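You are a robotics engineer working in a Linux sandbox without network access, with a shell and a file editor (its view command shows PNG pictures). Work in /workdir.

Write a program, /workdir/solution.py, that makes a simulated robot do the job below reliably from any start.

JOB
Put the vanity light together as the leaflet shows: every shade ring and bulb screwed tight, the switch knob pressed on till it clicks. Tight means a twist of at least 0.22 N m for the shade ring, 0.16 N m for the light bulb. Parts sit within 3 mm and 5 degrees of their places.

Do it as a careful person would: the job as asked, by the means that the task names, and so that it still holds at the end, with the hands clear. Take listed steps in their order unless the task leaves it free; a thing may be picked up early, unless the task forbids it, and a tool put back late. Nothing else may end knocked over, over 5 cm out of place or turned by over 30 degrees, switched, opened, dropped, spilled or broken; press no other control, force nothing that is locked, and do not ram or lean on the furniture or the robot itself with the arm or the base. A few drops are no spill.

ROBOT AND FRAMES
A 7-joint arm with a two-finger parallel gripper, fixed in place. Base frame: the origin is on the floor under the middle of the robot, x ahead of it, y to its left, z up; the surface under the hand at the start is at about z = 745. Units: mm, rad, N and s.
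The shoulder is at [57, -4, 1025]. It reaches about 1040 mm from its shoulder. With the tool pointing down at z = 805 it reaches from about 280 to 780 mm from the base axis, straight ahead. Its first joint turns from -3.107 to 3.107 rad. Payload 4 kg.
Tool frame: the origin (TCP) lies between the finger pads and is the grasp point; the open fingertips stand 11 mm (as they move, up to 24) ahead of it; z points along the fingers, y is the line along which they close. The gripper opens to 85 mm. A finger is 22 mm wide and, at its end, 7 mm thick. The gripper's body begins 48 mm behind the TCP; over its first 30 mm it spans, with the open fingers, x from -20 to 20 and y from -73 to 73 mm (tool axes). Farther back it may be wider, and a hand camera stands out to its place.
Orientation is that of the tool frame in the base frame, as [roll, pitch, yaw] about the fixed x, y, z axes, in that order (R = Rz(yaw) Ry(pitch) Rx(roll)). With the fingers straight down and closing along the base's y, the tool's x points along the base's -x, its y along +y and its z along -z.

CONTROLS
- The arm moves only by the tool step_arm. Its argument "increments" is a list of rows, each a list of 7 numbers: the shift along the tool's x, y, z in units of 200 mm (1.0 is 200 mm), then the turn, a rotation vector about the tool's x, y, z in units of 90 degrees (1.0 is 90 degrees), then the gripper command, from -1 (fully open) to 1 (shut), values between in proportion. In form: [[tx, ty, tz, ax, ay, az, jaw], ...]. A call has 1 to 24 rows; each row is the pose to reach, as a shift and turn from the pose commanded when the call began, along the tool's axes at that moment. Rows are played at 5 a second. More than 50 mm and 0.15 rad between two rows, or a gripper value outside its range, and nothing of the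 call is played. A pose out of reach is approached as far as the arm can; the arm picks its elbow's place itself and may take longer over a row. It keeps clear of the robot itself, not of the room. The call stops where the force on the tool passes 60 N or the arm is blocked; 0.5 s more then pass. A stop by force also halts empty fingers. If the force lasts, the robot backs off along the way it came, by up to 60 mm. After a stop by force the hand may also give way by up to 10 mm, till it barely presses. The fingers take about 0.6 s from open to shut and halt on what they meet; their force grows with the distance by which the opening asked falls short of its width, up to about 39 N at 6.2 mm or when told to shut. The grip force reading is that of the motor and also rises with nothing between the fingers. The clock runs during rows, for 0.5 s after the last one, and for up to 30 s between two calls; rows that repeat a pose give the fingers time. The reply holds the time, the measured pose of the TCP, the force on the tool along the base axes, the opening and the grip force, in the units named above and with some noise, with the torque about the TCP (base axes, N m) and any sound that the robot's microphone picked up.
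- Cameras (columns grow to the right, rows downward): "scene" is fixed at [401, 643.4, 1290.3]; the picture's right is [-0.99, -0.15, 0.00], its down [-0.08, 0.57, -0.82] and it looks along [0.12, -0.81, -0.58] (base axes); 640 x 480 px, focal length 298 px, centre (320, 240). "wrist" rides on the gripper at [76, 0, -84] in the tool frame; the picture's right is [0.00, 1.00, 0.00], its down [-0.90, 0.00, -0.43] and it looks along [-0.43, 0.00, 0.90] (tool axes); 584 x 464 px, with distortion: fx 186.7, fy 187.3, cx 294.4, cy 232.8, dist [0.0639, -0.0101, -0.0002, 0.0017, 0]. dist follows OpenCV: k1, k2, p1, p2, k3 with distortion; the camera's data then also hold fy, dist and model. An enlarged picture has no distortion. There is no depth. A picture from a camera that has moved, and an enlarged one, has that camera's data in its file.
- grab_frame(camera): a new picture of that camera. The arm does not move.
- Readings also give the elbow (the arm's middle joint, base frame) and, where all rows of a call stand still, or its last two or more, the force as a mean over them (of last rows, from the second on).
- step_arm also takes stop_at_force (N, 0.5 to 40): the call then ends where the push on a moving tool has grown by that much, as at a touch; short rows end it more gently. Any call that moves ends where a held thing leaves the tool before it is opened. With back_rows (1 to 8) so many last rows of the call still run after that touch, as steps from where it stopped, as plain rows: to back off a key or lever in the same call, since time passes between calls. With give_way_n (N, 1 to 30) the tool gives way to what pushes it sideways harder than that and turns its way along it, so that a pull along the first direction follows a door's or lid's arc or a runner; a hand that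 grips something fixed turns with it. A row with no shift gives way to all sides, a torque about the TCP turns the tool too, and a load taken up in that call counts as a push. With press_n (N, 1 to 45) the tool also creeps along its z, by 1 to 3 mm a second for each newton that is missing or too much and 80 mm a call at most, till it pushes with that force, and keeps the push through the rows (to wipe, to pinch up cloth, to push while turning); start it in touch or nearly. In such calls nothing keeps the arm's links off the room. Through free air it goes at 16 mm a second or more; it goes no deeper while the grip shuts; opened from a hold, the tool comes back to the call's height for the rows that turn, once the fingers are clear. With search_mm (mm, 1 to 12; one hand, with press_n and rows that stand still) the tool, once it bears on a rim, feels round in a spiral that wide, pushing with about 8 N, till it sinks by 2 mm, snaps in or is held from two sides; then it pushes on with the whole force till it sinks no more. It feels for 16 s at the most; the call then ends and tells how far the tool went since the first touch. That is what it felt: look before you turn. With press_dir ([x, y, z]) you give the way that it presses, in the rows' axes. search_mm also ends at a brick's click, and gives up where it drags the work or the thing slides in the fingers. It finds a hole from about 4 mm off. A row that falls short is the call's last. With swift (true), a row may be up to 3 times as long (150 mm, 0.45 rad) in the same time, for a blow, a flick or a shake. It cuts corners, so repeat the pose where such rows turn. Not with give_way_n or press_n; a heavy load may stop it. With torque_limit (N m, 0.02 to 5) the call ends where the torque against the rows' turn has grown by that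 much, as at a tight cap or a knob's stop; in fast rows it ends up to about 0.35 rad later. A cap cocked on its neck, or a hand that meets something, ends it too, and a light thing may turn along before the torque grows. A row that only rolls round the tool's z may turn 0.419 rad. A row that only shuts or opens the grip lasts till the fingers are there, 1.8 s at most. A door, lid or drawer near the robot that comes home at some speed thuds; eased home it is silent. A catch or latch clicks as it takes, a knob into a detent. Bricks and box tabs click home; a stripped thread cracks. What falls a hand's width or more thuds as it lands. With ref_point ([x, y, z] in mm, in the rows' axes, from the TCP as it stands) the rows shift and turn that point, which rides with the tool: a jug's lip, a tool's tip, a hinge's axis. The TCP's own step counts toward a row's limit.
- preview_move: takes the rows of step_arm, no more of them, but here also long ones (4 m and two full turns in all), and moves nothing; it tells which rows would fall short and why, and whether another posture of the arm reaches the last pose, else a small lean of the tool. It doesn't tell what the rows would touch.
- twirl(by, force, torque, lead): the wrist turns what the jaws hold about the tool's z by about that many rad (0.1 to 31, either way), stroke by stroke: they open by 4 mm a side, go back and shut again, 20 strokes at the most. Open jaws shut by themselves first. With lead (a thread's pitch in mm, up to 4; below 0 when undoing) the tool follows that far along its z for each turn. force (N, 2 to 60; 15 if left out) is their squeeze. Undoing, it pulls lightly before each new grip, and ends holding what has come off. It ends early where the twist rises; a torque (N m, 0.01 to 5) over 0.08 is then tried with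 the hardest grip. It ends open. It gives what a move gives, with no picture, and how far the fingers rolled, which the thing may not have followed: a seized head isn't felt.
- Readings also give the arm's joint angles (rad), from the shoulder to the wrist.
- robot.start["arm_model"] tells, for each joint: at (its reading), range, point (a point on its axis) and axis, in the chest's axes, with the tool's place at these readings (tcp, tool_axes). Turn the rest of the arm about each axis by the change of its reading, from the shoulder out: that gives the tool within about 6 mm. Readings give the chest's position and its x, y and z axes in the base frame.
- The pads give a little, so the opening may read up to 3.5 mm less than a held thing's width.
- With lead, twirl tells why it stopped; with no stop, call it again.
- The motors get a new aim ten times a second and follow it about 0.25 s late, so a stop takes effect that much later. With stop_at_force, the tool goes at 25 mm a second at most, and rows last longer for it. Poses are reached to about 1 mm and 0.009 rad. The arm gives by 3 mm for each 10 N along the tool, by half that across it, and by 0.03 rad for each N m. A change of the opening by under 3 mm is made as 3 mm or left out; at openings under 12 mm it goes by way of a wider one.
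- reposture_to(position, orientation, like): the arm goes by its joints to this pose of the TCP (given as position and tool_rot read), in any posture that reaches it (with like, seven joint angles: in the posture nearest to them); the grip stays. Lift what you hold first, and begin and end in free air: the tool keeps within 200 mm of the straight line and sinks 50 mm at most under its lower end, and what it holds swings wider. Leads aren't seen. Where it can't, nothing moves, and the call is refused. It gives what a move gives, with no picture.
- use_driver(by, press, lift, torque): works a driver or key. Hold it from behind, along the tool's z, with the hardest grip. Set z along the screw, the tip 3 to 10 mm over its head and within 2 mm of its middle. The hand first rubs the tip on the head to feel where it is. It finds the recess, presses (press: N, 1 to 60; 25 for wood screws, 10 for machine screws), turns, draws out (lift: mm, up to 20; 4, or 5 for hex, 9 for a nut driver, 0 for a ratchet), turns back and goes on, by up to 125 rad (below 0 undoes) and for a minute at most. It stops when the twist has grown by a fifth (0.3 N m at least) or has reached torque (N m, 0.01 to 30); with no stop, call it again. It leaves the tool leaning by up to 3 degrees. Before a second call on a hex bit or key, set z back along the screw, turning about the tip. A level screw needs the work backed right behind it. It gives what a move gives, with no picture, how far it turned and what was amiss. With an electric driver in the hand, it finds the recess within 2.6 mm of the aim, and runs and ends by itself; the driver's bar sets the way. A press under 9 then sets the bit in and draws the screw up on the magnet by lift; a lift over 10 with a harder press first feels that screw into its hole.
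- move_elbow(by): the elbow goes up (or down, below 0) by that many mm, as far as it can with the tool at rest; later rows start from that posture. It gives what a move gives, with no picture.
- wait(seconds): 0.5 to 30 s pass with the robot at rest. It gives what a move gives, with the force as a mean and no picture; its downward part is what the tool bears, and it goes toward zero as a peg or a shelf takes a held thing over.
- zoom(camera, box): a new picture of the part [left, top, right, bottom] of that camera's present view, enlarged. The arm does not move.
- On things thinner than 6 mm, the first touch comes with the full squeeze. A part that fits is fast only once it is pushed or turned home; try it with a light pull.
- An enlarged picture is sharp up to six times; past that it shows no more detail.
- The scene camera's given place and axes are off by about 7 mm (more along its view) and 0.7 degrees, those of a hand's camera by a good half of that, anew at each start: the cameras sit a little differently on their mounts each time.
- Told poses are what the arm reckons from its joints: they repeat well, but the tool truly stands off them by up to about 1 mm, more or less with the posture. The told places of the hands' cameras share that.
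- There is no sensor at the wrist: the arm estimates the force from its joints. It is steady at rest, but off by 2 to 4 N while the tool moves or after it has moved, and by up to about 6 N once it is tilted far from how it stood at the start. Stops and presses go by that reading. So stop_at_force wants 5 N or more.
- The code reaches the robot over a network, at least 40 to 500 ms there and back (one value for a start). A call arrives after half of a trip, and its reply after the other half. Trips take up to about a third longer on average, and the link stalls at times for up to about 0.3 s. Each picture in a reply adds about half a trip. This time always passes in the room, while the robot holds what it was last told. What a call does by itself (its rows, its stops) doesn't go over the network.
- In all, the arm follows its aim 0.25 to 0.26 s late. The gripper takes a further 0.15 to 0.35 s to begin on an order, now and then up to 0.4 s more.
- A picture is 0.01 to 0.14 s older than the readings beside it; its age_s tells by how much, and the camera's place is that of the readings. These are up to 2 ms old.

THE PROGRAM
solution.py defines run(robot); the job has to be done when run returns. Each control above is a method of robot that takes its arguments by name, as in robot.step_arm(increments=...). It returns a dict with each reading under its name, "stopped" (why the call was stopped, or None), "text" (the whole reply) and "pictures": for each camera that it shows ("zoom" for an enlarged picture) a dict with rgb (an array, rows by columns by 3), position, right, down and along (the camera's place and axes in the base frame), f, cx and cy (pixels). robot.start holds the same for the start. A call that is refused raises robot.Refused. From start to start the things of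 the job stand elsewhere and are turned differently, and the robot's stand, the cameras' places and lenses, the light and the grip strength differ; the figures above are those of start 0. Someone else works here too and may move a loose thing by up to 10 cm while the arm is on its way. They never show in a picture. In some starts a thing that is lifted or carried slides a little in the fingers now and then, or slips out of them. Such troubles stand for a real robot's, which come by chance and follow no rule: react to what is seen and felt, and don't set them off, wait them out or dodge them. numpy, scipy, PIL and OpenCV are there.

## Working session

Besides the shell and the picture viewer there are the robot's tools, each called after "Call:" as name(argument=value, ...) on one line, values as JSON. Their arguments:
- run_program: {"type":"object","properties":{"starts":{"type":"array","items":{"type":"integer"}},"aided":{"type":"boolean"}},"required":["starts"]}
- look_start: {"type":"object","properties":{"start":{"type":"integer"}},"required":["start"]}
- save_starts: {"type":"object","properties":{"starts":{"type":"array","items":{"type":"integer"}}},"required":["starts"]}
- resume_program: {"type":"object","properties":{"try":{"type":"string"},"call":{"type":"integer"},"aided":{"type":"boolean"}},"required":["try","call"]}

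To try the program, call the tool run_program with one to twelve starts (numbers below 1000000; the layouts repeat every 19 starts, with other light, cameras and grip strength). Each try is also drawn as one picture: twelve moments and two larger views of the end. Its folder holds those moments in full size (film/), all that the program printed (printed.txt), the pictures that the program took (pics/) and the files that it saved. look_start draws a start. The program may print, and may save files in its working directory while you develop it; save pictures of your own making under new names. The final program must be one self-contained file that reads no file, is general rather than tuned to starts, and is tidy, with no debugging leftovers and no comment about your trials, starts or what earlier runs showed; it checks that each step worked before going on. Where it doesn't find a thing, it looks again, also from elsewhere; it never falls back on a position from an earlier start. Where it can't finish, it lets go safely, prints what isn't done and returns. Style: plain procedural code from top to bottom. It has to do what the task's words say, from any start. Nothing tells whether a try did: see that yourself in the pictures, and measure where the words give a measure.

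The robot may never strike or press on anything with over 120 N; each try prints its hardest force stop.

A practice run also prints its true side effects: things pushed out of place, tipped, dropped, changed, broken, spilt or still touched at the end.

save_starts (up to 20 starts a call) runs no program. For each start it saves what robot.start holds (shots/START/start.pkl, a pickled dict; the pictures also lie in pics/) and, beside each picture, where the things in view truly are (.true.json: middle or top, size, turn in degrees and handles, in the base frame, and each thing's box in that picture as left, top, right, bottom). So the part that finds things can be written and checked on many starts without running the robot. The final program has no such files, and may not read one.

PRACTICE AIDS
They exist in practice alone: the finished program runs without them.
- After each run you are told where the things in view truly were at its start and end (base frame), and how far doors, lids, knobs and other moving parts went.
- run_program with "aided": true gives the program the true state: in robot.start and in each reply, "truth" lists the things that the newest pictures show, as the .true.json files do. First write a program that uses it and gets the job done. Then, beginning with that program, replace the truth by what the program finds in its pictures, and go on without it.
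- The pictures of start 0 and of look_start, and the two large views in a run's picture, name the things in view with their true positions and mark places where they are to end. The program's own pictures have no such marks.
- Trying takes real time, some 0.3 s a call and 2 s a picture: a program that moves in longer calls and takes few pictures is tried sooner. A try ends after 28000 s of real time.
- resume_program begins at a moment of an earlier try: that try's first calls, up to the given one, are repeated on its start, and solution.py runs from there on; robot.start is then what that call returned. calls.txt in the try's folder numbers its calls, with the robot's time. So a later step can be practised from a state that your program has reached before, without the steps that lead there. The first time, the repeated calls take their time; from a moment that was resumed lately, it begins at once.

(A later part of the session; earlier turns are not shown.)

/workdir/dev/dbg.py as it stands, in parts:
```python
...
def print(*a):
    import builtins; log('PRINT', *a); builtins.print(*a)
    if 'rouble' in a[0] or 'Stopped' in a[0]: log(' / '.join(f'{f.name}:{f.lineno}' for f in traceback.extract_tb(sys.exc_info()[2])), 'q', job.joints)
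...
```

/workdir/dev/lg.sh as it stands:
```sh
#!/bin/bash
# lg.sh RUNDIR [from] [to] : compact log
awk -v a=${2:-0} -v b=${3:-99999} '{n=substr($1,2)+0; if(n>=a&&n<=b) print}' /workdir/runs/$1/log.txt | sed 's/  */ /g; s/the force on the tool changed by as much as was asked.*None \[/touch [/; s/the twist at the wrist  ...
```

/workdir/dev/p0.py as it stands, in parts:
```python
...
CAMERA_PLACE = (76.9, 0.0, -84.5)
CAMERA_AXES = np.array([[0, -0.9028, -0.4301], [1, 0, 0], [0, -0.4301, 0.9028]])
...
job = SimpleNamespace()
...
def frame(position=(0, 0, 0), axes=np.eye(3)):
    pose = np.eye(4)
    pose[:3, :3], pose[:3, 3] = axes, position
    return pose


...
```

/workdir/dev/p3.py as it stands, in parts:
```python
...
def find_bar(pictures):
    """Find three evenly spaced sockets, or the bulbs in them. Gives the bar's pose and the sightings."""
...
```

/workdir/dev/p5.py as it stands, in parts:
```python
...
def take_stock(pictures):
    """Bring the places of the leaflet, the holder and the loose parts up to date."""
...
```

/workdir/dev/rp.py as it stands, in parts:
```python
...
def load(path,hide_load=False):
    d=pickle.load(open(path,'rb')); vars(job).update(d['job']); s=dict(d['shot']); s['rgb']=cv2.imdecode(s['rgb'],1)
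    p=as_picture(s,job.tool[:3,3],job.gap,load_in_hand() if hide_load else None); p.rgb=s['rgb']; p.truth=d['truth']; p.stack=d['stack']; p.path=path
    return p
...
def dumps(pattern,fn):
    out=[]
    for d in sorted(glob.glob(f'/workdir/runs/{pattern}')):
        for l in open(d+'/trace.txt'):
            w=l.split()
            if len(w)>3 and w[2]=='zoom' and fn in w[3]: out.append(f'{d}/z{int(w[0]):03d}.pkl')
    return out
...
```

Call:
run_program(starts=[57,58,59,60,61,62,56,64,65,85,70,74], aided=true)

```text
start 57: the program ran to its end; ended at 1589 s after 488 calls; force stops 0; side effects: none; picture: runs/023_start57/film.png
truly, at the start (base frame, mm): lamp bar middle [659.0, -98.0, 781.0], turned -85.0 degrees; glass shade middle [840.0, 290.0, 775.0], turned -97.0 degrees; glass shade middle [473.0, 276.0, 775.0], turned -100.0 degrees; glass shade middle [432.0, -459.0, 775.0], turned -116.0 degrees; shade ring middle [508.0, 99.0, 760.0], turned 117.0 degrees; light bulb middle [408.0, -48.0, 765.0], turned 119.0 degrees; shade ring middle [714.0, 250.0, 760.0], turned 103.0 degrees; light bulb middle [400.0, -259.0, 765.0], turned -26.0 degrees; shade ring middle [510.0, -28.0, 760.0], turned 11.0 degrees; light bulb middle [589.0, -509.0, 765.0], turned -137.0 degrees; switch knob middle [654.0, -454.0, 756.0], turned -162.0 degrees; bulb holder middle [460.0, -210.0, 756.0], turned -90.0 degrees
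truly, at the end (base frame, mm): lamp bar middle [658.0, -98.0, 781.0], turned -85.0 degrees; glass shade middle [659.0, -98.0, 809.0], turned -84.0 degrees; glass shade middle [643.0, 62.0, 809.0], turned -145.0 degrees; glass shade middle [673.0, -257.0, 809.0], turned -85.0 degrees; shade ring middle [644.0, 61.0, 797.0], turned 94.0 degrees; light bulb middle [658.0, -98.0, 835.0], turned -146.0 degrees; shade ring middle [658.0, -98.0, 797.0], turned 75.0 degrees; light bulb middle [644.0, 61.0, 835.0], turned 141.0 degrees; shade ring middle [673.0, -257.0, 797.0], turned -12.0 degrees; light bulb middle [673.0, -257.0, 835.0], turned -151.0 degrees; bulb holder middle [460.0, -210.0, 756.0], turned -90.0 degrees; leaflet middle [911.0, -43.0, 878.0], turned -86.0 degrees
Trouble: the ring slipped out of the fingers.
The vanity light is assembled.

start 58: the program ran to its end; ended at 1630 s after 476 calls; force stops 0; side effects: none; picture: runs/023_start58/film.png
truly, at the start (base frame, mm): lamp bar middle [615.0, 270.0, 781.0], turned -90.0 degrees; glass shade middle [801.0, 598.0, 775.0], turned -160.0 degrees; glass shade middle [475.0, 689.0, 775.0], turned -117.0 degrees; glass shade middle [494.0, -131.0, 775.0], turned -99.0 degrees; shade ring middle [384.0, 231.0, 760.0], turned 176.0 degrees; light bulb middle [413.0, 312.0, 765.0], turned -27.0 degrees; shade ring middle [480.0, 430.0, 760.0], turned 82.0 degrees; light bulb middle [380.0, 125.0, 765.0], turned -174.0 degrees; shade ring middle [482.0, 345.0, 760.0], turned 101.0 degrees; light bulb middle [408.0, 63.0, 765.0], turned 21.0 degrees; switch knob middle [728.0, -70.0, 756.0], turned 129.0 degrees; bulb holder middle [460.0, 140.0, 756.0], turned -90.0 degrees
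truly, at the end (base frame, mm): lamp bar middle [616.0, 270.0, 781.0], turned -90.0 degrees; glass shade middle [617.0, 269.0, 809.0], turned 150.0 degrees; glass shade middle [618.0, 430.0, 809.0], turned -149.0 degrees; glass shade middle [615.0, 109.0, 809.0], turned -90.0 degrees; shade ring middle [615.0, 110.0, 797.0], turned 155.0 degrees; light bulb middle [616.0, 270.0, 835.0], turned -32.0 degrees; shade ring middle [617.0, 430.0, 797.0], turned 80.0 degrees; light bulb middle [615.0, 110.0, 835.0], turned -96.0 degrees; shade ring middle [616.0, 270.0, 797.0], turned 95.0 degrees; light bulb middle [617.0, 430.0, 835.0], turned 125.0 degrees; switch knob middle [615.0, 18.0, 783.0], turned 143.0 degrees; bulb holder middle [460.0, 140.0, 756.0], turned -90.0 degrees
Trouble: the fingers met something on their way to the ring.
The vanity light is assembled.

start 59: the program ran to its end; ended at 1414 s after 431 calls; force stops 0; side effects: none; picture: runs/023_start59/film.png
truly, at the start (base frame, mm): lamp bar middle [649.0, 172.0, 781.0], turned -91.0 degrees; glass shade middle [620.0, 589.0, 775.0], turned -83.0 degrees; glass shade middle [432.0, 493.0, 775.0], turned 101.0 degrees; glass shade middle [453.0, -214.0, 775.0], turned -88.0 degrees; shade ring middle [476.0, 331.0, 760.0], turned -94.0 degrees; light bulb middle [541.0, 131.0, 765.0], turned 28.0 degrees; shade ring middle [386.0, -29.0, 760.0], turned -23.0 degrees; light bulb middle [646.0, -199.0, 765.0], turned 12.0 degrees; shade ring middle [450.0, 251.0, 760.0], turned 20.0 degrees; light bulb middle [460.0, -35.0, 790.0], turned -90.0 degrees; switch knob middle [568.0, -179.0, 756.0], turned -159.0 degrees
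truly, at the end (base frame, mm): lamp bar middle [648.0, 172.0, 781.0], turned -91.0 degrees; glass shade middle [649.0, 173.0, 809.0], turned -91.0 degrees; glass shade middle [652.0, 331.0, 809.0], turned 89.0 degrees; glass shade middle [645.0, 12.0, 809.0], turned -31.0 degrees; shade ring middle [652.0, 332.0, 797.0], turned -105.0 degrees; light bulb middle [652.0, 332.0, 835.0], turned 116.0 degrees; shade ring middle [645.0, 12.0, 797.0], turned -34.0 degrees; light bulb middle [648.0, 172.0, 835.0], turned 97.0 degrees; shade ring middle [648.0, 172.0, 797.0], turned 16.0 degrees; light bulb middle [645.0, 12.0, 835.0], turned -89.0 degrees; switch knob middle [643.0, -80.0, 783.0], turned -154.0 degrees; bulb holder middle [460.0, 40.0, 756.0], turned -90.0 degrees
The vanity light is assembled.

start 60: the program ran to its end; ended at 1534 s after 455 calls; force stops 0; side effects: none; picture: runs/023_start60/film.png
truly, at the start (base frame, mm): lamp bar middle [576.0, 185.0, 781.0], turned -89.0 degrees; glass shade middle [718.0, 594.0, 775.0], turned -17.0 degrees; glass shade middle [493.0, 638.0, 775.0], turned 76.0 degrees; glass shade middle [651.0, -217.0, 775.0], turned -78.0 degrees; shade ring middle [457.0, 231.0, 760.0], turned -9.0 degrees; light bulb middle [321.0, 31.0, 765.0], turned 149.0 degrees; shade ring middle [445.0, 310.0, 760.0], turned 129.0 degrees; light bulb middle [325.0, 142.0, 765.0], turned 157.0 degrees; shade ring middle [366.0, 489.0, 760.0], turned 21.0 degrees; light bulb middle [391.0, -237.0, 765.0], turned -70.0 degrees; switch knob middle [692.0, -43.0, 756.0], turned 59.0 degrees; bulb holder middle [410.0, 40.0, 756.0], turned -90.0 degrees
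truly, at the end (base frame, mm): lamp bar middle [576.0, 185.0, 781.0], turned -89.0 degrees; glass shade middle [576.0, 185.0, 809.0], turned -89.0 degrees; glass shade middle [573.0, 346.0, 809.0], turned 32.0 degrees; glass shade middle [578.0, 25.0, 809.0], turned -29.0 degrees; shade ring middle [578.0, 25.0, 797.0], turned -42.0 degrees; light bulb middle [573.0, 345.0, 835.0], turned -6.0 degrees; shade ring middle [573.0, 345.0, 797.0], turned 121.0 degrees; light bulb middle [576.0, 185.0, 835.0], turned 144.0 degrees; shade ring middle [576.0, 185.0, 797.0], turned -31.0 degrees; light bulb middle [578.0, 25.0, 835.0], turned -7.0 degrees; switch knob middle [580.0, -67.0, 783.0], turned 92.0 degrees; leaflet middle [765.0, 220.0, 878.0], turned -92.0 degrees; bulb holder middle [410.0, 40.0, 756.0], turned -90.0 degrees
The vanity light is assembled.

start 61: the program ran to its end; ended at 1407 s after 431 calls; force stops 0; side effects: none; picture: runs/023_start61/film.png
truly, at the start (base frame, mm): lamp bar middle [627.0, 120.0, 781.0], turned -98.0 degrees; glass shade middle [751.0, 510.0, 775.0], turned 86.0 degrees; glass shade middle [565.0, 620.0, 775.0], turned 179.0 degrees; glass shade middle [508.0, -278.0, 775.0], turned -94.0 degrees; shade ring middle [463.0, 354.0, 760.0], turned 177.0 degrees; light bulb middle [377.0, 102.0, 765.0], turned -7.0 degrees; shade ring middle [397.0, 280.0, 760.0], turned 37.0 degrees; light bulb middle [476.0, 14.0, 790.0], turned -90.0 degrees; shade ring middle [411.0, 195.0, 760.0], turned 27.0 degrees; light bulb middle [400.0, -20.0, 765.0], turned 6.0 degrees; switch knob middle [752.0, -203.0, 756.0], turned 23.0 degrees; bulb holder middle [476.0, 14.0, 756.0], turned -90.0 degrees
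truly, at the end (base frame, mm): lamp bar middle [627.0, 120.0, 781.0], turned -98.0 degrees; glass shade middle [627.0, 119.0, 809.0], turned 22.0 degrees; glass shade middle [649.0, 278.0, 809.0], turned 142.0 degrees; glass shade middle [605.0, -38.0, 809.0], turned -38.0 degrees; shade ring middle [649.0, 278.0, 797.0], turned 165.0 degrees; light bulb middle [649.0, 278.0, 835.0], turned 109.0 degrees; shade ring middle [604.0, -38.0, 797.0], turned -13.0 degrees; light bulb middle [604.0, -38.0, 835.0], turned -97.0 degrees; shade ring middle [627.0, 120.0, 797.0], turned -9.0 degrees; light bulb middle [627.0, 120.0, 835.0], turned 112.0 degrees; switch knob middle [591.0, -130.0, 783.0], turned 30.0 degrees; bulb holder middle [476.0, 14.0, 756.0], turned -90.0 degrees; leaflet middle [907.0, 173.0, 878.0], turned -95.0 degrees
The vanity light is assembled.

start 62: the program ran to its end; ended at 1446 s after 450 calls; force stops 0; side effects: none; picture: runs/023_start62/film.png
truly, at the start (base frame, mm): lamp bar middle [615.0, 170.0, 781.0], turned -90.0 degrees; glass shade middle [786.0, 576.0, 775.0], turned -175.0 degrees; glass shade middle [542.0, 583.0, 775.0], turned -86.0 degrees; glass shade middle [487.0, -257.0, 775.0], turned -116.0 degrees; shade ring middle [470.0, 323.0, 760.0], turned 106.0 degrees; light bulb middle [465.0, 193.0, 765.0], turned -73.0 degrees; shade ring middle [376.0, 180.0, 760.0], turned 113.0 degrees; light bulb middle [484.0, 13.0, 790.0], turned -95.0 degrees; shade ring middle [375.0, 47.0, 760.0], turned -163.0 degrees; light bulb middle [388.0, -73.0, 765.0], turned 178.0 degrees; switch knob middle [648.0, -182.0, 756.0], turned -15.0 degrees; bulb holder middle [484.0, 13.0, 756.0],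 turned -95.0 degrees
truly, at the end (base frame, mm): lamp bar middle [615.0, 170.0, 781.0], turned -90.0 degrees; glass shade middle [615.0, 171.0, 809.0], turned 150.0 degrees; glass shade middle [615.0, 330.0, 809.0], turned -89.0 degrees; glass shade middle [615.0, 11.0, 809.0], turned -90.0 degrees; shade ring middle [615.0, 330.0, 797.0], turned 108.0 degrees; light bulb middle [615.0, 330.0, 835.0], turned -179.0 degrees; shade ring middle [615.0, 170.0, 797.0], turned 107.0 degrees; light bulb middle [615.0, 10.0, 835.0], turned -89.0 degrees; shade ring middle [615.0, 10.0, 797.0], turned -176.0 degrees; light bulb middle [615.0, 170.0, 835.0], turned 160.0 degrees; switch knob middle [615.0, -82.0, 783.0], turned 0.0 degrees; bulb holder middle [484.0, 13.0, 756.0], turned -95.0 degrees
Trouble: the fingers did not close on the ring (gap 0.0).
The vanity light is assembled.

start 56: the program ran to its end; ended at 1632 s after 520 calls; force stops 0; side effects: none; picture: runs/023_start56/film.png
truly, at the start (base frame, mm): lamp bar middle [565.0, 220.0, 781.0], turned -90.0 degrees; glass shade middle [672.0, 627.0, 775.0], turned 179.0 degrees; glass shade middle [447.0, 665.0, 775.0], turned 159.0 degrees; glass shade middle [384.0, -137.0, 775.0], turned 144.0 degrees; shade ring middle [393.0, 380.0, 760.0], turned 139.0 degrees; light bulb middle [677.0, -86.0, 765.0], turned -144.0 degrees; shade ring middle [351.0, 496.0, 760.0], turned 83.0 degrees; light bulb middle [430.0, 93.0, 765.0], turned -59.0 degrees; shade ring middle [433.0, 276.0, 760.0], turned 154.0 degrees; light bulb middle [700.0, -201.0, 765.0], turned -143.0 degrees; switch knob middle [619.0, -171.0, 756.0], turned 179.0 degrees; bulb holder middle [377.0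, 101.0, 756.0], turned -88.0 degrees
truly, at the end (base frame, mm): lamp bar middle [565.0, 220.0, 781.0], turned -90.0 degrees; glass shade middle [566.0, 219.0, 809.0], turned 150.0 degrees; glass shade middle [564.0, 380.0, 809.0], turned 150.0 degrees; glass shade middle [565.0, 60.0, 809.0], turned 150.0 degrees; shade ring middle [564.0, 380.0, 797.0], turned 119.0 degrees; light bulb middle [565.0, 60.0, 835.0], turned -66.0 degrees; shade ring middle [565.0, 60.0, 797.0], turned 32.0 degrees; light bulb middle [565.0, 220.0, 835.0], turned -53.0 degrees; shade ring middle [565.0, 220.0, 797.0], turned 144.0 degrees; light bulb middle [564.0, 380.0, 835.0], turned 163.0 degrees; switch knob middle [565.0, -32.0, 783.0], turned -166.0 degrees; bulb holder middle [377.0, 101.0, 756.0], turned -88.0 degrees
Trouble: the place for the bulb cannot be made out.
The vanity light is assembled.

start 64: the program ran to its end; ended at 1404 s after 471 calls; force stops 0; side effects: none; picture: runs/023_start64/film.png
truly, at the start (base frame, mm): lamp bar middle [715.0, 120.0, 781.0], turned -90.0 degrees; glass shade middle [781.0, 570.0, 775.0], turned -150.0 degrees; glass shade middle [561.0, 451.0, 775.0], turned 95.0 degrees; glass shade middle [713.0, -271.0, 775.0], turned 78.0 degrees; shade ring middle [604.0, 284.0, 760.0], turned 88.0 degrees; light bulb middle [615.0, -24.0, 765.0], turned -107.0 degrees; shade ring middle [518.0, 294.0, 760.0], turned -76.0 degrees; light bulb middle [597.0, 183.0, 765.0], turned 19.0 degrees; shade ring middle [505.0, 156.0, 760.0], turned 29.0 degrees; light bulb middle [480.0, -97.0, 765.0], turned -172.0 degrees; switch knob middle [813.0, 117.0, 756.0], turned 114.0 degrees
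truly, at the end (base frame, mm): lamp bar middle [715.0, 120.0, 781.0], turned -90.0 degrees; glass shade middle [716.0, 121.0, 809.0], turned 150.0 degrees; glass shade middle [716.0, 280.0, 809.0], turned 90.0 degrees; glass shade middle [715.0, -40.0, 809.0], turned 90.0 degrees; shade ring middle [715.0, -40.0, 797.0], turned 83.0 degrees; light bulb middle [716.0, 280.0, 835.0], turned 145.0 degrees; shade ring middle [716.0, 280.0, 797.0], turned -117.0 degrees; light bulb middle [715.0, -40.0, 835.0], turned 59.0 degrees; shade ring middle [715.0, 120.0, 797.0], turned 3.0 degrees; light bulb middle [715.0, 120.0, 835.0], turned -156.0 degrees; switch knob middle [714.0, -132.0, 783.0], turned 100.0 degrees; bulb holder middle [559.0, -10.0, 756.0], turned -90.0 degrees
The vanity light is assembled.

start 65: the program ran to its end; ended at 1369 s after 459 calls; force stops 0; side effects: none; picture: runs/023_start65/film.png
truly, at the start (base frame, mm): lamp bar middle [620.0, 47.0, 781.0], turned -91.0 degrees; glass shade middle [698.0, 453.0, 775.0], turned -23.0 degrees; glass shade middle [473.0, 434.0, 775.0], turned -171.0 degrees; glass shade middle [448.0, -288.0, 775.0], turned -13.0 degrees; shade ring middle [465.0, 260.0, 760.0], turned -99.0 degrees; light bulb middle [395.0, 182.0, 765.0], turned 130.0 degrees; shade ring middle [510.0, 153.0, 760.0], turned -80.0 degrees; light bulb middle [516.0, -94.0, 765.0], turned -73.0 degrees; shade ring middle [353.0, -122.0, 760.0], turned -164.0 degrees; light bulb middle [435.0, 100.0, 765.0], turned 1.0 degrees; switch knob middle [714.0, -313.0, 756.0], turned -102.0 degrees; bulb holder middle [460.0, -60.0, 756.0], turned -90.0 degrees; leaflet middle [891.0, 38.0, 878.0],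 turned -85.0 degrees
truly, at the end (base frame, mm): lamp bar middle [620.0, 47.0, 781.0], turned -91.0 degrees; glass shade middle [622.0, 208.0, 809.0], turned -31.0 degrees; glass shade middle [620.0, 47.0, 809.0], turned 149.0 degrees; glass shade middle [617.0, -112.0, 809.0], turned 29.0 degrees; shade ring middle [620.0, 47.0, 797.0], turned -142.0 degrees; light bulb middle [622.0, 207.0, 835.0], turned 107.0 degrees; shade ring middle [622.0, 207.0, 797.0], turned -89.0 degrees; light bulb middle [617.0, -113.0, 835.0], turned 88.0 degrees; shade ring middle [617.0, -113.0, 797.0], turned -146.0 degrees; light bulb middle [620.0, 47.0, 835.0], turned 73.0 degrees; bulb holder middle [460.0, -60.0, 756.0], turned -90.0 degrees; leaflet middle [891.0, 38.0, 878.0], turned -85.0 degrees
The vanity light is assembled.

start 85: the program did not end by itself; ended at 77 s after 40 calls; force stops 0; side effects: none; picture: runs/023_start85/film.png
truly, at the start (base frame, mm): lamp bar middle [694.0, 207.0, 781.0], turned -87.0 degrees; glass shade middle [793.0, 663.0, 775.0], turned 145.0 degrees; glass shade middle [537.0, 661.0, 775.0], turned -141.0 degrees; glass shade middle [522.0, -169.0, 775.0], turned -180.0 degrees; shade ring middle [565.0, 469.0, 760.0], turned -158.0 degrees; light bulb middle [455.0, 462.0, 765.0], turned 15.0 degrees; shade ring middle [467.0, 323.0, 760.0], turned -86.0 degrees; light bulb middle [497.0, 233.0, 765.0], turned -99.0 degrees; shade ring middle [423.0, 108.0, 760.0], turned 4.0 degrees; light bulb middle [663.0, -153.0, 765.0], turned 139.0 degrees; switch knob middle [574.0, 14.0, 756.0], turned 100.0 degrees
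truly, at the end (base frame, mm): lamp bar middle [694.0, 207.0, 781.0], turned -87.0 degrees; glass shade middle [793.0, 663.0, 775.0], turned 145.0 degrees; glass shade middle [537.0, 661.0, 775.0], turned -141.0 degrees; glass shade middle [522.0, -169.0, 775.0], turned -180.0 degrees; shade ring middle [565.0, 469.0, 760.0], turned -158.0 degrees; light bulb middle [455.0, 462.0, 765.0], turned 15.0 degrees; shade ring middle [467.0, 323.0, 760.0], turned -86.0 degrees; light bulb middle [497.0, 233.0, 765.0], turned -99.0 degrees; shade ring middle [423.0, 108.0, 760.0], turned 4.0 degrees; light bulb middle [663.0, -153.0, 765.0], turned 139.0 degrees; switch knob middle [574.0, 14.0, 756.0], turned 100.0 degrees; bulb holder middle [510.0, 90.0, 756.0], turned -90.0 degrees; leaflet middle [953.0, 154.0, 878.0], turned -83.0 degrees

start 70: the program ran to its end; ended at 1733 s after 532 calls; force stops 0; side effects: none; picture: runs/023_start70/film.png
truly, at the start (base frame, mm): lamp bar middle [659.0, 120.0, 781.0], turned -90.0 degrees; glass shade middle [871.0, 478.0, 775.0], turned 9.0 degrees; glass shade middle [535.0, 527.0, 775.0], turned 59.0 degrees; glass shade middle [531.0, -299.0, 775.0], turned -103.0 degrees; shade ring middle [517.0, 173.0, 760.0], turned 93.0 degrees; light bulb middle [400.0, -91.0, 762.0], turned 177.0 degrees; shade ring middle [464.0, 248.0, 760.0], turned 10.0 degrees; light bulb middle [586.0, -167.0, 765.0], turned -62.0 degrees; shade ring middle [764.0, 52.0, 760.0], turned -175.0 degrees; light bulb middle [417.0, 36.0, 765.0], turned -154.0 degrees; switch knob middle [848.0, -151.0, 756.0], turned 29.0 degrees; bulb holder middle [510.0, -10.0, 756.0], turned -90.0 degrees; leaflet middle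 [936.0, 106.0, 878.0], turned -94.0 degrees
truly, at the end (base frame, mm): lamp bar middle [658.0, 121.0, 781.0], turned -90.0 degrees; glass shade middle [659.0, 121.0, 809.0], turned -30.0 degrees; glass shade middle [658.0, 282.0, 809.0], turned 30.0 degrees; glass shade middle [658.0, -39.0, 809.0], turned -90.0 degrees; shade ring middle [658.0, 121.0, 797.0], turned 61.0 degrees; light bulb middle [658.0, -39.0, 835.0], turned 133.0 degrees; shade ring middle [658.0, 281.0, 797.0], turned 8.0 degrees; light bulb middle [658.0, 281.0, 835.0], turned -18.0 degrees; shade ring middle [658.0, -39.0, 797.0], turned 151.0 degrees; light bulb middle [658.0, 121.0, 835.0], turned -110.0 degrees; switch knob middle [658.0, -131.0, 783.0], turned 60.0 degrees; bulb holder middle [510.0, -10.0, 756.0], turned -90.0 degrees
Trouble: the ring slipped out of the fingers.
Trouble: the place for the bulb cannot be made out.
Trouble: the bulb cannot be made out in the fingers.
The vanity light is assembled.

start 74: the program ran to its end; ended at 1430 s after 457 calls; force stops 0; side effects: none; picture: runs/023_start74/film.png
truly, at the start (base frame, mm): lamp bar middle [657.0, 129.0, 781.0], turned -85.0 degrees; glass shade middle [809.0, 507.0, 775.0], turned -2.0 degrees; glass shade middle [566.0, 571.0, 775.0], turned 79.0 degrees; glass shade middle [442.0, -251.0, 775.0], turned 153.0 degrees; shade ring middle [428.0, 419.0, 760.0], turned 148.0 degrees; light bulb middle [384.0, -46.0, 765.0], turned -18.0 degrees; shade ring middle [511.0, 419.0, 760.0], turned -109.0 degrees; light bulb middle [341.0, 80.0, 762.0], turned -149.0 degrees; shade ring middle [518.0, 173.0, 760.0], turned 30.0 degrees; light bulb middle [435.0, 315.0, 765.0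], turned -176.0 degrees; switch knob middle [630.0, -287.0, 756.0], turned 28.0 degrees; bulb holder middle [460.0, -10.0, 756.0], turned -90.0 degrees
truly, at the end (base frame, mm): lamp bar middle [656.0, 129.0, 781.0], turned -85.0 degrees; glass shade middle [657.0, 129.0, 809.0], turned -25.0 degrees; glass shade middle [642.0, 288.0, 809.0], turned 36.0 degrees; glass shade middle [671.0, -30.0, 809.0], turned 155.0 degrees; shade ring middle [642.0, 288.0, 797.0], turned 100.0 degrees; light bulb middle [671.0, -30.0, 835.0], turned 31.0 degrees; shade ring middle [656.0, 129.0, 797.0], turned -149.0 degrees; light bulb middle [656.0, 129.0, 835.0], turned 120.0 degrees; shade ring middle [671.0, -30.0, 797.0], turned -10.0 degrees; light bulb middle [642.0, 288.0, 835.0], turned 164.0 degrees; bulb holder middle [460.0, -10.0, 756.0], turned -90.0 degrees; leaflet middle [877.0, 138.0, 878.0], turned -94.0 degrees
Trouble: the ring slipped out of the fingers.
The vanity light is assembled.
```

```bash
cd /workdir; ls runs/023_start85 | head -30; cat runs/023_start85/printed.txt | tail; bash dev/lg.sh 023_start85; tail -4 runs/023_start85/trace.txt | cut -c1-250; tail -3 runs/023_start85/calls.txt | cut -c1-200; grep -h "end; real" runs/023*/log.txt
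```

```text
calls.txt
film
film.png
log.txt
pics
printed.txt
solution.py
trace.txt
z004.pkl
z006.pkl
z008.pkl
z010.pkl
z012.pkl
z014.pkl
z016.pkl
z018.pkl
z020.pkl
z022.pkl
z026.pkl
z027.pkl
z030.pkl
z031.pkl
z034.pkl
z037.pkl
z040.pkl
[40 77s] stem {0: 0.12307692307692308, 2: 0.7611940298507462} 744.81 [ 76.5 3.27 -87.75]
[40 77s] candidate holder 0.98 [510. 89. 745.] 0.0
[40 77s] candidate holder 0.62 [510. 164. 745.] 0.0
[40 77s] candidate holder 0.56 [510. 14. 745.] 0.0
    bar [694, 207, 781] -87 0; shade [793, 663, 775] 145 0; shade [537, 661, 775] -141 0; shade [522, -169, 775] -180 0; ring [565, 469, 760] -158 0; bulb [455, 462, 765] 15 79; ring [467, 323, 760] -86 0; bulb [497, 233, 765] -99 79; ring [423, 108,
39 76.6 step_arm play<follow<travel<study_bar {} rows 22 p [714.2, 34.1, 924.0] F [-0.3, -0.1, 0.5] T [-0.03, 0.14, 0.08] gap 85.1 ff 0.1 q [0.138, 0.951, 0.271, 0.747, -0.222, 1.463, 2.224] None None
40 76.6 zoom take_picture<picture_of<study_bar<get_bearings {'camera': 'wrist', 'box': [246, 161, 344, 239]} rows 0 p None F None T None gap None ff None q None None None
    bar [694, 207, 781] -87 0; shade [793, 663, 775] 145 0; shade [537, 661, 775] -141 0; shade [522, -169, 775] -180 0; ring [565, 469, 760] -158 0; bulb [455, 462, 765] 15 79; ring [467, 323, 760] -86 0; bulb [497, 233, 765] -99 79; ring [423, 108,
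38 71.4 s preview_move
39 76.6 s step_arm
40 77.0 s zoom
[520 1632s] end; real 1723 cpu 59
[488 1589s] end; real 1667 cpu 59
[476 1630s] end; real 1735 cpu 58
[431 1414s] end; real 1542 cpu 54
[455 1534s] end; real 1746 cpu 56
[431 1407s] end; real 1626 cpu 57
[450 1446s] end; real 1632 cpu 61
[471 1404s] end; real 1574 cpu 56
[459 1369s] end; real 1516 cpu 55
[532 1733s] end; real 1832 cpu 67
[457 1430s] end; real 1621 cpu 58
```

```bash
cd /workdir; for s in 57 58 62 56 70 74; do echo "== $s"; bash dev/lg.sh 023_start$s | grep -B5 -A9 "PRINT Trouble" | cut -c1-190; done
```

```text
== 57
[192 384s] confirm bulb 0.84 [ 0.03 -0.06 -0.22] | true-est [-0.1 -0.5 0.9] tilt 79 est 78
[192 384s] confirm ring 0.76 [ 0.01 -0. -0. ] | true-est [ 0.5 -0.8 0.6] tilt 0 est 0
[195 386s] plan ring pick [ -0.06 450.48 778.9 -0. -0. 0.43] place [ 0.11 587.96 824.92 -0. 0. 0.51] hold [0. 0. 0.] 19.5
[197 390s] confirm ring 0.91 [ 0.28 -0.17 0.18] | true-est [ 0.3 -0.6 0.4] tilt 0 est 0
[204 407s] >> step_arm stopped in row 4: the held thing left the tool; the commanded pose is None [522.8, -20.1, 904.6] [-1.7, 0.3, 1.3] 12.0
[205 409s] PRINT Trouble: the ring slipped out of the fingers.
[205 409s] attempt:1609 / next_step:1603 / bring:1452 / put_on:1352 / viewpoint:1061 / follow:343 / play:334 q [-0.129, 0.518, -0.129, 1.655, 0.08, 0.981, 0.372]
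[208 413s] candidate ring 0.86 [530. -31. 759.] 0.0
[208 413s] candidate ring 0.44 [601. 137. 790.] 1.6
[208 413s] candidate ring 0.42 [604. -7. 790.] 1.6
[208 413s] relocate ring [ 6.72 -10.48 -125.41] | true-est [ 0.3 -0.8 0.6] tilt 0 est 0
[211 417s] track [0, 1, 2]
[211 417s] bar [ 0.29 -0.05] -0.0 100.16
[211 417s] bring ring [(0.3, ([508., 100.]), 0), (1.8, ([530., -31.]), 1), (0.3, ([714., 251.]), 0)]
[214 424s] confirm ring 0.88 [ 0.09 0.11 -0.05] | true-est [-0.2 -0.7 0.7] tilt 0 est 0
== 58
[270 762s] confirm bulb 0.98 [-0.08 0.01 0.13] | true-est [ 0.2 -0.5 0.7] tilt 79 est 77
[270 762s] confirm ring 0.69 [-0. 0. 0.] | true-est [ 0.3 -0.3 0.2] tilt 0 est 0
[273 766s] plan ring pick [ 0.8 600.91 779.33 -0. -0. -0.3 ] place [ 0.66 703.61 825.35 -0. 0. -0.14] hold [0. 0. 0.] 19.5
[275 770s] confirm ring 0.92 [ 0.37 -0.12 0.06] | true-est [-0.1 -0.2 0.1] tilt 0 est 0
[278 781s] >> step_arm stopped in row 12: the force on the tool changed by as much as was ask None [479.7, 431.2, 794.4] [-0.6, 0.9, 2.7] 58.0
[278 781s] PRINT Trouble: the fingers met something on their way to the ring.
[278 781s] attempt:1609 / next_step:1603 / bring:1448 / pick_up:1273 q [0.757, 0.935, -0.086, 1.213, 0.087, 0.993, -0.356]
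[283 790s] track [0, 1, 2]
[283 790s] bar [-0.55 0.05] 0.03 100.1
[283 790s] bring ring [(1.9, ([480., 430.]), 0)]
[286 795s] confirm ring 0.07 [ 3.22 -3.03 -0.04] | true-est [ 33.7 -41.2 0.2] tilt 0 est 0
[286 795s] candidate ring 0.82 [517. 386. 760.] 0.0
[286 795s] relocate ring [ 36.98 -44.02 -0.08] | true-est [-0.1 -0.2 0.2] tilt 0 est 0
[286 795s] confirm bulb 0.97 [ 0.07 -0.11 -0. ] | true-est [ 0.1 -0.4 0.6] tilt 79 est 78
[286 795s] confirm ring 0.81 [-0. -0.01 -0.01] | true-est [-0.1 -0.2 0.2] tilt 0 est 0
== 62
[182 329s] confirm bulb 1.0 [-0.23 -0.15 -0.63] | true-est [-0. -0.4 -0.3] tilt 0 est 0
[182 329s] confirm bulb 0.92 [-0.18 0.03 -0.19] | true-est [ 0.4 -0.4 0.4] tilt 79 est 79
[182 329s] confirm ring 0.81 [ 0. 0. -0.] | true-est [ 0.4 -0.4 0.2] tilt 0 est 0
[185 332s] plan ring pick [ 0.15 318.14 779.33 0. -0. 0.39] place [ 0.02 554.99 825.33 -0. 0. 0.5 ] hold [0. 0. 0.] 19.5
[187 336s] confirm ring 0.93 [ 0.19 -0.32 0.09] | true-est [ 0.2 -0. 0.1] tilt 0 est 0
[191 348s] PRINT Trouble: the fingers did not close on the ring (gap 0.0).
[191 348s] attempt:1609 / next_step:1603 / bring:1448 / pick_up:1277 q [0.133, 0.541, -0.009, 2.267, -0.007, 0.337, 0.408]
[196 357s] track [0, 1, 2]
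[196 357s] bar [ 0.38 -0.13] 0.0 100.04
[196 357s] bring ring [(0.3, ([470., 324.]), 0), (0.3, ([376., 181.]), 1), (1.8, ([375., 47.]), 2)]
[199 362s] confirm ring 0.88 [-0.09 0.04 0.07] | true-est [-0.1 -1.1 0.2] tilt 0 est 0
[199 362s] confirm bulb 0.96 [ 0.06 -0.03 0.13] | true-est [ 0.2 -0.3 0.5] tilt 79 est 78
[199 362s] confirm ring 0.89 [-0.01 -0.01 -0.01] | true-est [-0.1 -1.1 0.2] tilt 0 est 0
[202 365s] plan ring pick [ 0.67 522.54 779.28 -0. 0. -0.35] place [ 0.54 646.25 825.33 -0. 0. -0.01] hold [0. 0. 0.] 19.5
[204 369s] confirm ring 0.92 [-0.22 -0.46 0.22] | true-est [ 0.2 -0.6 -0. ] tilt 0 est 0
== 56
[454 1395s] confirm bulb 0.9 [ 0.01 0. -0. ] | true-est [-0.4 0.6 0.2] tilt 79 est 78
[457 1398s] plan bulb pick [ 0.9 531.6 774.01 0.23 -0.25 0.73] place [ 0.65 630.47 867.03 -1.02 -0.14 1.71] hold [ 0. 59. 0.] 6.0
[459 1403s] confirm bulb 0.89 [ 0.09 -0.24 -0.11] | true-est [-0.5 0.8 0.1] tilt 79 est 79
[468 1426s] hold bulb 0.73 [0.21 0.12 0.08] [-0.03 0.69 0.04] | true-est [0.9 0.2 0.2] tilt 0 est 1
[469 1426s] place
[469 1426s] PRINT Trouble: the place for the bulb cannot be made out.
[469 1426s] attempt:1609 / next_step:1603 / bring:1452 / put_on:1354 / measure_place:1317 q [1.058, 1.052, 0.005, 1.049, 0.972, 1.504, 0.988]
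[473 1439s] >> step_arm stopped in row 16: the force on the tool changed by as much as was ask None [389.1, 417.3, 774.2] [-2.1, 3.4, 2.5] 46.0
[478 1448s] track [0, 1, 2]
[478 1448s] bar [ 0.28 -0.17] -0.02 100.36
[478 1448s] bring bulb [(3.6, ([389., 420.]), 0)]
[481 1454s] confirm bulb 0.89 [ 0.4 -0.11 0. ] | true-est [0.2 0.6 0.3] tilt 79 est 78
[481 1454s] confirm bulb 0.89 [0. 0. 0.] | true-est [0.2 0.6 0.3] tilt 79 est 78
[484 1457s] plan bulb pick [ 0.9 531.77 773.64 0.39 -0.3 0.93] place [ 0.65 631.17 867.72 -0.89 -0.03 1.84] hold [15. 49. -7.] 6.0
[486 1462s] confirm bulb 0.94 [-0.28 -0.38 0.02] | true-est [0.3 0.9 0.1] tilt 79 est 79
== 70
[179 351s] confirm ring 0.88 [-0.28 1.02 0.43] | true-est [-0. -0.9 -0.5] tilt 0 est 0
[179 351s] confirm ring 0.8 [-0.01 -0. 0. ] | true-est [-0.5 -1.3 -0.5] tilt 0 est 0
[182 354s] plan ring pick [ 0.55 475.19 780.01 -0. -0. -0.21] place [ 0.44 661.76 826.04 -0. 0. 0.09] hold [0. 0. 0.] 19.5
[184 358s] confirm ring 0.88 [ 0.05 -0.35 0.19] | true-est [-0.5 -1. -0.7] tilt 0 est 0
[191 375s] >> step_arm stopped in row 5: the held thing left the tool; the commanded pose is None [490.7, 254.0, 906.0] [-0.5, -0.2, 1.1] 36.0
[192 378s] PRINT Trouble: the ring slipped out of the fingers.
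[192 378s] attempt:1609 / next_step:1603 / bring:1452 / put_on:1352 / viewpoint:1061 / follow:343 / play:334 q [0.487, 0.578, -0.07, 1.536, 0.047, 1.023, -0.208]
[195 382s] candidate ring 0.77 [505. 234. 761.] 0.0
[195 382s] relocate ring [ 14.29 -20.61 -125.59] | true-est [-0.3 -0.9 -0.5] tilt 0 est 0
[198 387s] track [0, 1, 2]
[198 387s] bar [0.35 0.46] 0.02 100.19
[198 387s] bring ring [(1.9, ([505., 234.]), 0), (0.4, ([764., 52.]), 1), (0.4, ([517., 174.]), 1)]
[201 393s] confirm ring 0.86 [ 0.06 0.03 -0.03] | true-est [-0.3 -0.9 -0.5] tilt 0 est 0
[201 393s] confirm ring 0.92 [ 0.14 -0.18 -0.01] | true-est [-0.1 -0.7 -0.5] tilt 0 est 0
[201 393s] confirm bulb 0.93 [0.14 0.78 0.26] | true-est [-0.3 -0.5 -0.2] tilt 79 est 78
--
[397 1242s] confirm bulb 0.84 [-0. -0. -0.] | true-est [-0.4 0.1 -0.2] tilt 79 est 78
[400 1244s] plan bulb pick [ -0.34 555.04 774.27 0.5 0.07 1.72] place [ -0.06 598.23 868.47 -0.71 -0.47 2.16] hold [ 0. 49. 0.] 6.0
[402 1252s] confirm bulb 0.91 [-0.56 -0.3 -0.01] | true-est [ 0.1 0.3 -0.5] tilt 79 est 79
[411 1275s] hold bulb 0.83 [-0.12 -0.62 0.47] [-0.15 0.88 0.17] | true-est [ 0.3 -0.5 -0.8] tilt 0 est 1
[412 1275s] place
[412 1275s] PRINT Trouble: the place for the bulb cannot be made out.
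[412 1275s] attempt:1609 / next_step:1603 / bring:1452 / put_on:1354 / measure_place:1317 q [0.367, 0.754, 0.058, 1.62, 1.093, 0.927, 1.004]
[416 1288s] >> step_arm stopped in row 16: the force on the tool changed by as much as was ask None [581.3, -188.1, 774.7] [-2.8, -1.3, 1.6] 45.9
[421 1298s] track [0, 1, 2]
[421 1298s] bar [-0. 0.73] -0.21 100.26
[421 1298s] bring bulb [(4.5, ([ 415., -100.]), 2), (4.4, ([ 582., -185.]), 2)]
[424 1304s] confirm bulb 0.89 [ 0.3 -0.21 0.39] | true-est [-0.7 0.4 -1.9] tilt 73 est 73
[424 1304s] confirm bulb 0.88 [0. 0. 0.] | true-est [-0.7 0.4 -1.9] tilt 73 est 74
[427 1306s] plan bulb pick [ -0.27 378.08 780.62 -0.01 0.64 2.72] place [ -0.05 597.25 875.8 -0.65 -0.21 1.88] hold [ 0. 39. 0.] 14.5
[430 1316s] confirm bulb 0.89 [ 0.35 0.7 -0.19] | true-est [-1.1 -0.3 -1.3] tilt 73 est 72
--
[467 1491s] confirm bulb 0.85 [0.15 0.51 0.07] | true-est [-0.6 0.1 -0.2] tilt 79 est 78
[467 1491s] confirm bulb 0.85 [-0. 0. -0.] | true-est [-0.6 0.1 -0.2] tilt 79 est 78
[470 1494s] plan bulb pick [ -0.34 553.74 774.94 0.15 0.02 1.7 ] place [ 0.44 657.62 866.69 -0.78 -0.92 2.43] hold [ 0. 69. 0.] 6.0
[472 1500s] confirm bulb 0.83 [ 0.19 0.21 -0.03] | true-est [-0.7 -0.2 -0.6] tilt 79 est 79
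[481 1523s] hold bulb 0.18 [ 1.89 -0.01 0.4 ] [-1.98 5.4 5.09] | true-est [22.1 -8.4 1.9] tilt 40 est 8
[481 1523s] PRINT Trouble: the bulb cannot be made out in the fingers.
[481 1523s] attempt:1609 / next_step:1603 / bring:1452 / put_on:1353 / measure_hold:1302 q [0.878, 0.857, 0.051, 1.679, 1.716, 0.972, 0.639]
[485 1535s] >> step_arm stopped in row 11: the force on the tool changed by as much as was ask None [582.9, -186.0, 783.9] [-2.2, -0.2, 2.2] 45.9
[490 1545s] track [1, 2]
[490 1545s] bar [-0.2 0.42] 0.01 100.86
[490 1545s] bring bulb [(4.9, ([ 583., -185.]), 0)]
[493 1551s] confirm holder 1.0 [-0.2 0.23 0.14]
[493 1551s] confirm bulb 0.61 [-0.28 2.16 -9.56] | true-est [-3.1 0.5 -0.1] tilt 79 est 78
[493 1551s] candidate bulb 0.86 [ 582. -183. 769.] 1.4
[493 1551s] relocate bulb [-0.28 2.12 -9.58] | true-est [-0.3 0.2 -0.1] tilt 79 est 78
== 74
[185 324s] confirm bulb 0.94 [-0.28 0.48 -0.2 ] | true-est [ 0.6 -0.2 0.7] tilt 79 est 78
[185 324s] confirm ring 0.79 [-0. 0. -0.] | true-est [ 0. -0.4 0.3] tilt 0 est 0
[188 326s] plan ring pick [ 0.36 489.65 779.22 -0. -0. -0.54] place [ 0.21 610.43 825.25 -0. 0. -0.65] hold [0. 0. 0.] 19.5
[190 330s] confirm ring 0.88 [ 0.29 -0.38 0.06] | true-est [-0.3 -0. 0.2] tilt 0 est 0
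[195 344s] >> step_arm stopped in row 6: the held thing left the tool; the commanded pose is None [518.9, 174.0, 804.5] [-0.5, -0.4, -0.7] 36.6
[196 346s] PRINT Trouble: the ring slipped out of the fingers.
[196 346s] attempt:1609 / next_step:1603 / bring:1448 / pick_up:1279 / follow:343 / play:334 q [0.428, 0.71, 0.11, 1.681, -0.106, 0.752, -0.445]
[201 354s] candidate ring 0.81 [522. 164. 760.] 0.0
[201 354s] candidate ring 0.4 [594. 337. 790.] 1.6
[201 354s] candidate ring 0.37 [601. 225. 790.] 1.6
[201 354s] relocate ring [ 3.56 -8.6 -25.21] | true-est [-0.1 -0.3 0.3] tilt 0 est 0
[204 358s] track [0, 1, 2]
[204 358s] bar [-0.19 0.11] 0.03 100.01
[204 358s] bring ring [(0.3, ([511., 419.]), 0), (1.8, ([522., 164.]), 1), (0.3, ([428., 419.]), 0)]
[207 364s] confirm ring 0.73 [ 0.13 -0. -0.05] | true-est [-0.1 -0.2 0.3] tilt 0 est 0
```

```bash
cd /workdir; free -m; ls -l --time-style=full-iso runs/023_start85 | awk '{print $7,$9}' | tail -24 | tr '\n' ' '; echo; for s in 57 58 59 60 61 62 56 64 65 70 74; do grep -A1 "^40 \|^41 " runs/023_start$s/calls.txt | head -3 | tr '\n' ' '; ls -l --time-style=full-iso runs/023_start$s/z04*.pkl | awk '{print $7}' | cut -c1-8 | tr '\n' ' '; echo; done; dmesg 2>/dev/null | tail -5
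cat > dev/y9.py <<'E'
exec(open('/workdir/dev/rp.py').read())
import resource
pat='023_start85'
pics=[load(f) for f in dumps(pat,'survey')[:10]]
load(dumps(pat,'study_bar')[-1]); job.doubted=[]
print(resource.getrusage(0).ru_maxrss/1e3)
job.mount,job.table=frame(CAMERA_PLACE,CAMERA_AXES),745.
t=time.time(); b,s=find_bar(pics); print(time.time()-t,resource.getrusage(0).ru_maxrss/1e3)
load(dumps(pat,'study_bar')[-1]); job.doubted=[]
def log(*a,**k): print(*a)
t=time.time(); take_stock(pics); print(time.time()-t,resource.getrusage(0).ru_maxrss/1e3)
E
cd dev; OMP_NUM_THREADS=1 python3 y9.py | cut -c1-200
```

```text
               total        used        free      shared  buff/cache   available
Mem:            3984         375        3191          13         648        3609
Swap:              0           0           0
01:34:35.373130789 film 00:00:00.000000000 film.png 01:32:25.553125314 log.txt 01:31:55.273632063 pics 01:30:46.217046039 printed.txt 01:30:45.871116372 solution.py 01:31:55.341124039 trace.txt 01:30:51.139686520 z004.pkl 01:30:52.841121403 z006.pkl 01:30:54.755411857 z008.pkl 01:30:56.612166405 z010.pkl 01:30:59.350156333 z012.pkl 01:31:01.997121789 z014.pkl 01:31:04.683765728 z016.pkl 01:31:07.790024010 z018.pkl 01:31:10.378020511 z020.pkl 01:31:12.829261864 z022.pkl 01:31:35.775731157 z026.pkl 01:31:36.849153424 z027.pkl 01:31:40.891472496 z030.pkl 01:31:42.647450512 z031.pkl 01:31:47.008672781 z034.pkl 01:31:51.449123875 z037.pkl 01:31:55.340886491 z040.pkl 
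40 80.3 s zoom 41 105.0 s preview_move 42 110.3 s step_arm 01:32:00 01:35:25 01:35:28 
40 81.6 s step_arm 41 82.0 s zoom 42 82.5 s preview_move 01:32:08 01:35:28 01:35:33 
40 74.6 s zoom 41 98.5 s preview_move 42 103.7 s step_arm 01:31:58 01:35:14 
40 65.8 s zoom 41 66.0 s preview_move 42 71.4 s step_arm 01:32:02 01:35:21 01:35:27 
40 68.7 s zoom 41 68.9 s preview_move 42 74.2 s step_arm 01:32:04 01:35:27 
40 70.1 s zoom 41 70.3 s preview_move 42 75.5 s step_arm 01:32:27 01:35:37 
40 72.1 s zoom 41 72.3 s preview_move 42 77.7 s step_arm 01:32:23 01:35:38 
40 64.2 s zoom 41 88.5 s preview_move 42 93.5 s step_arm 01:32:17 01:35:42 
40 69.1 s step_arm 41 69.2 s zoom 42 93.9 s preview_move 01:31:51 01:35:01 01:35:05 
40 74.4 s zoom 41 74.8 s preview_move 42 80.3 s step_arm 01:32:05 01:35:28 
40 68.4 s step_arm 41 68.5 s zoom 42 68.6 s preview_move 01:32:16 01:35:34 01:35:38 
153.44
2.763763427734375 290.256
   candidate holder 0.9 [508.  92. 742.] 0.0
   candidate holder 0.6 [508. 167. 742.] 0.0
   candidate knob 0.94 [572.  16. 753.] 0.0
   candidate knob 0.43 [467. 224. 753.] 0.0
   candidate knob 0.4 [ 638. -161.  753.] 0.0
stock [('knob', array([572.,  16.])), ('shade', array([534., 663.])), ('shade', array([789., 664.])), ('shade', array([ 522., -166.])), ('ring', array([563., 471.])), ('ring', array([465., 325.])), ('
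11.909924030303955 459.656
```

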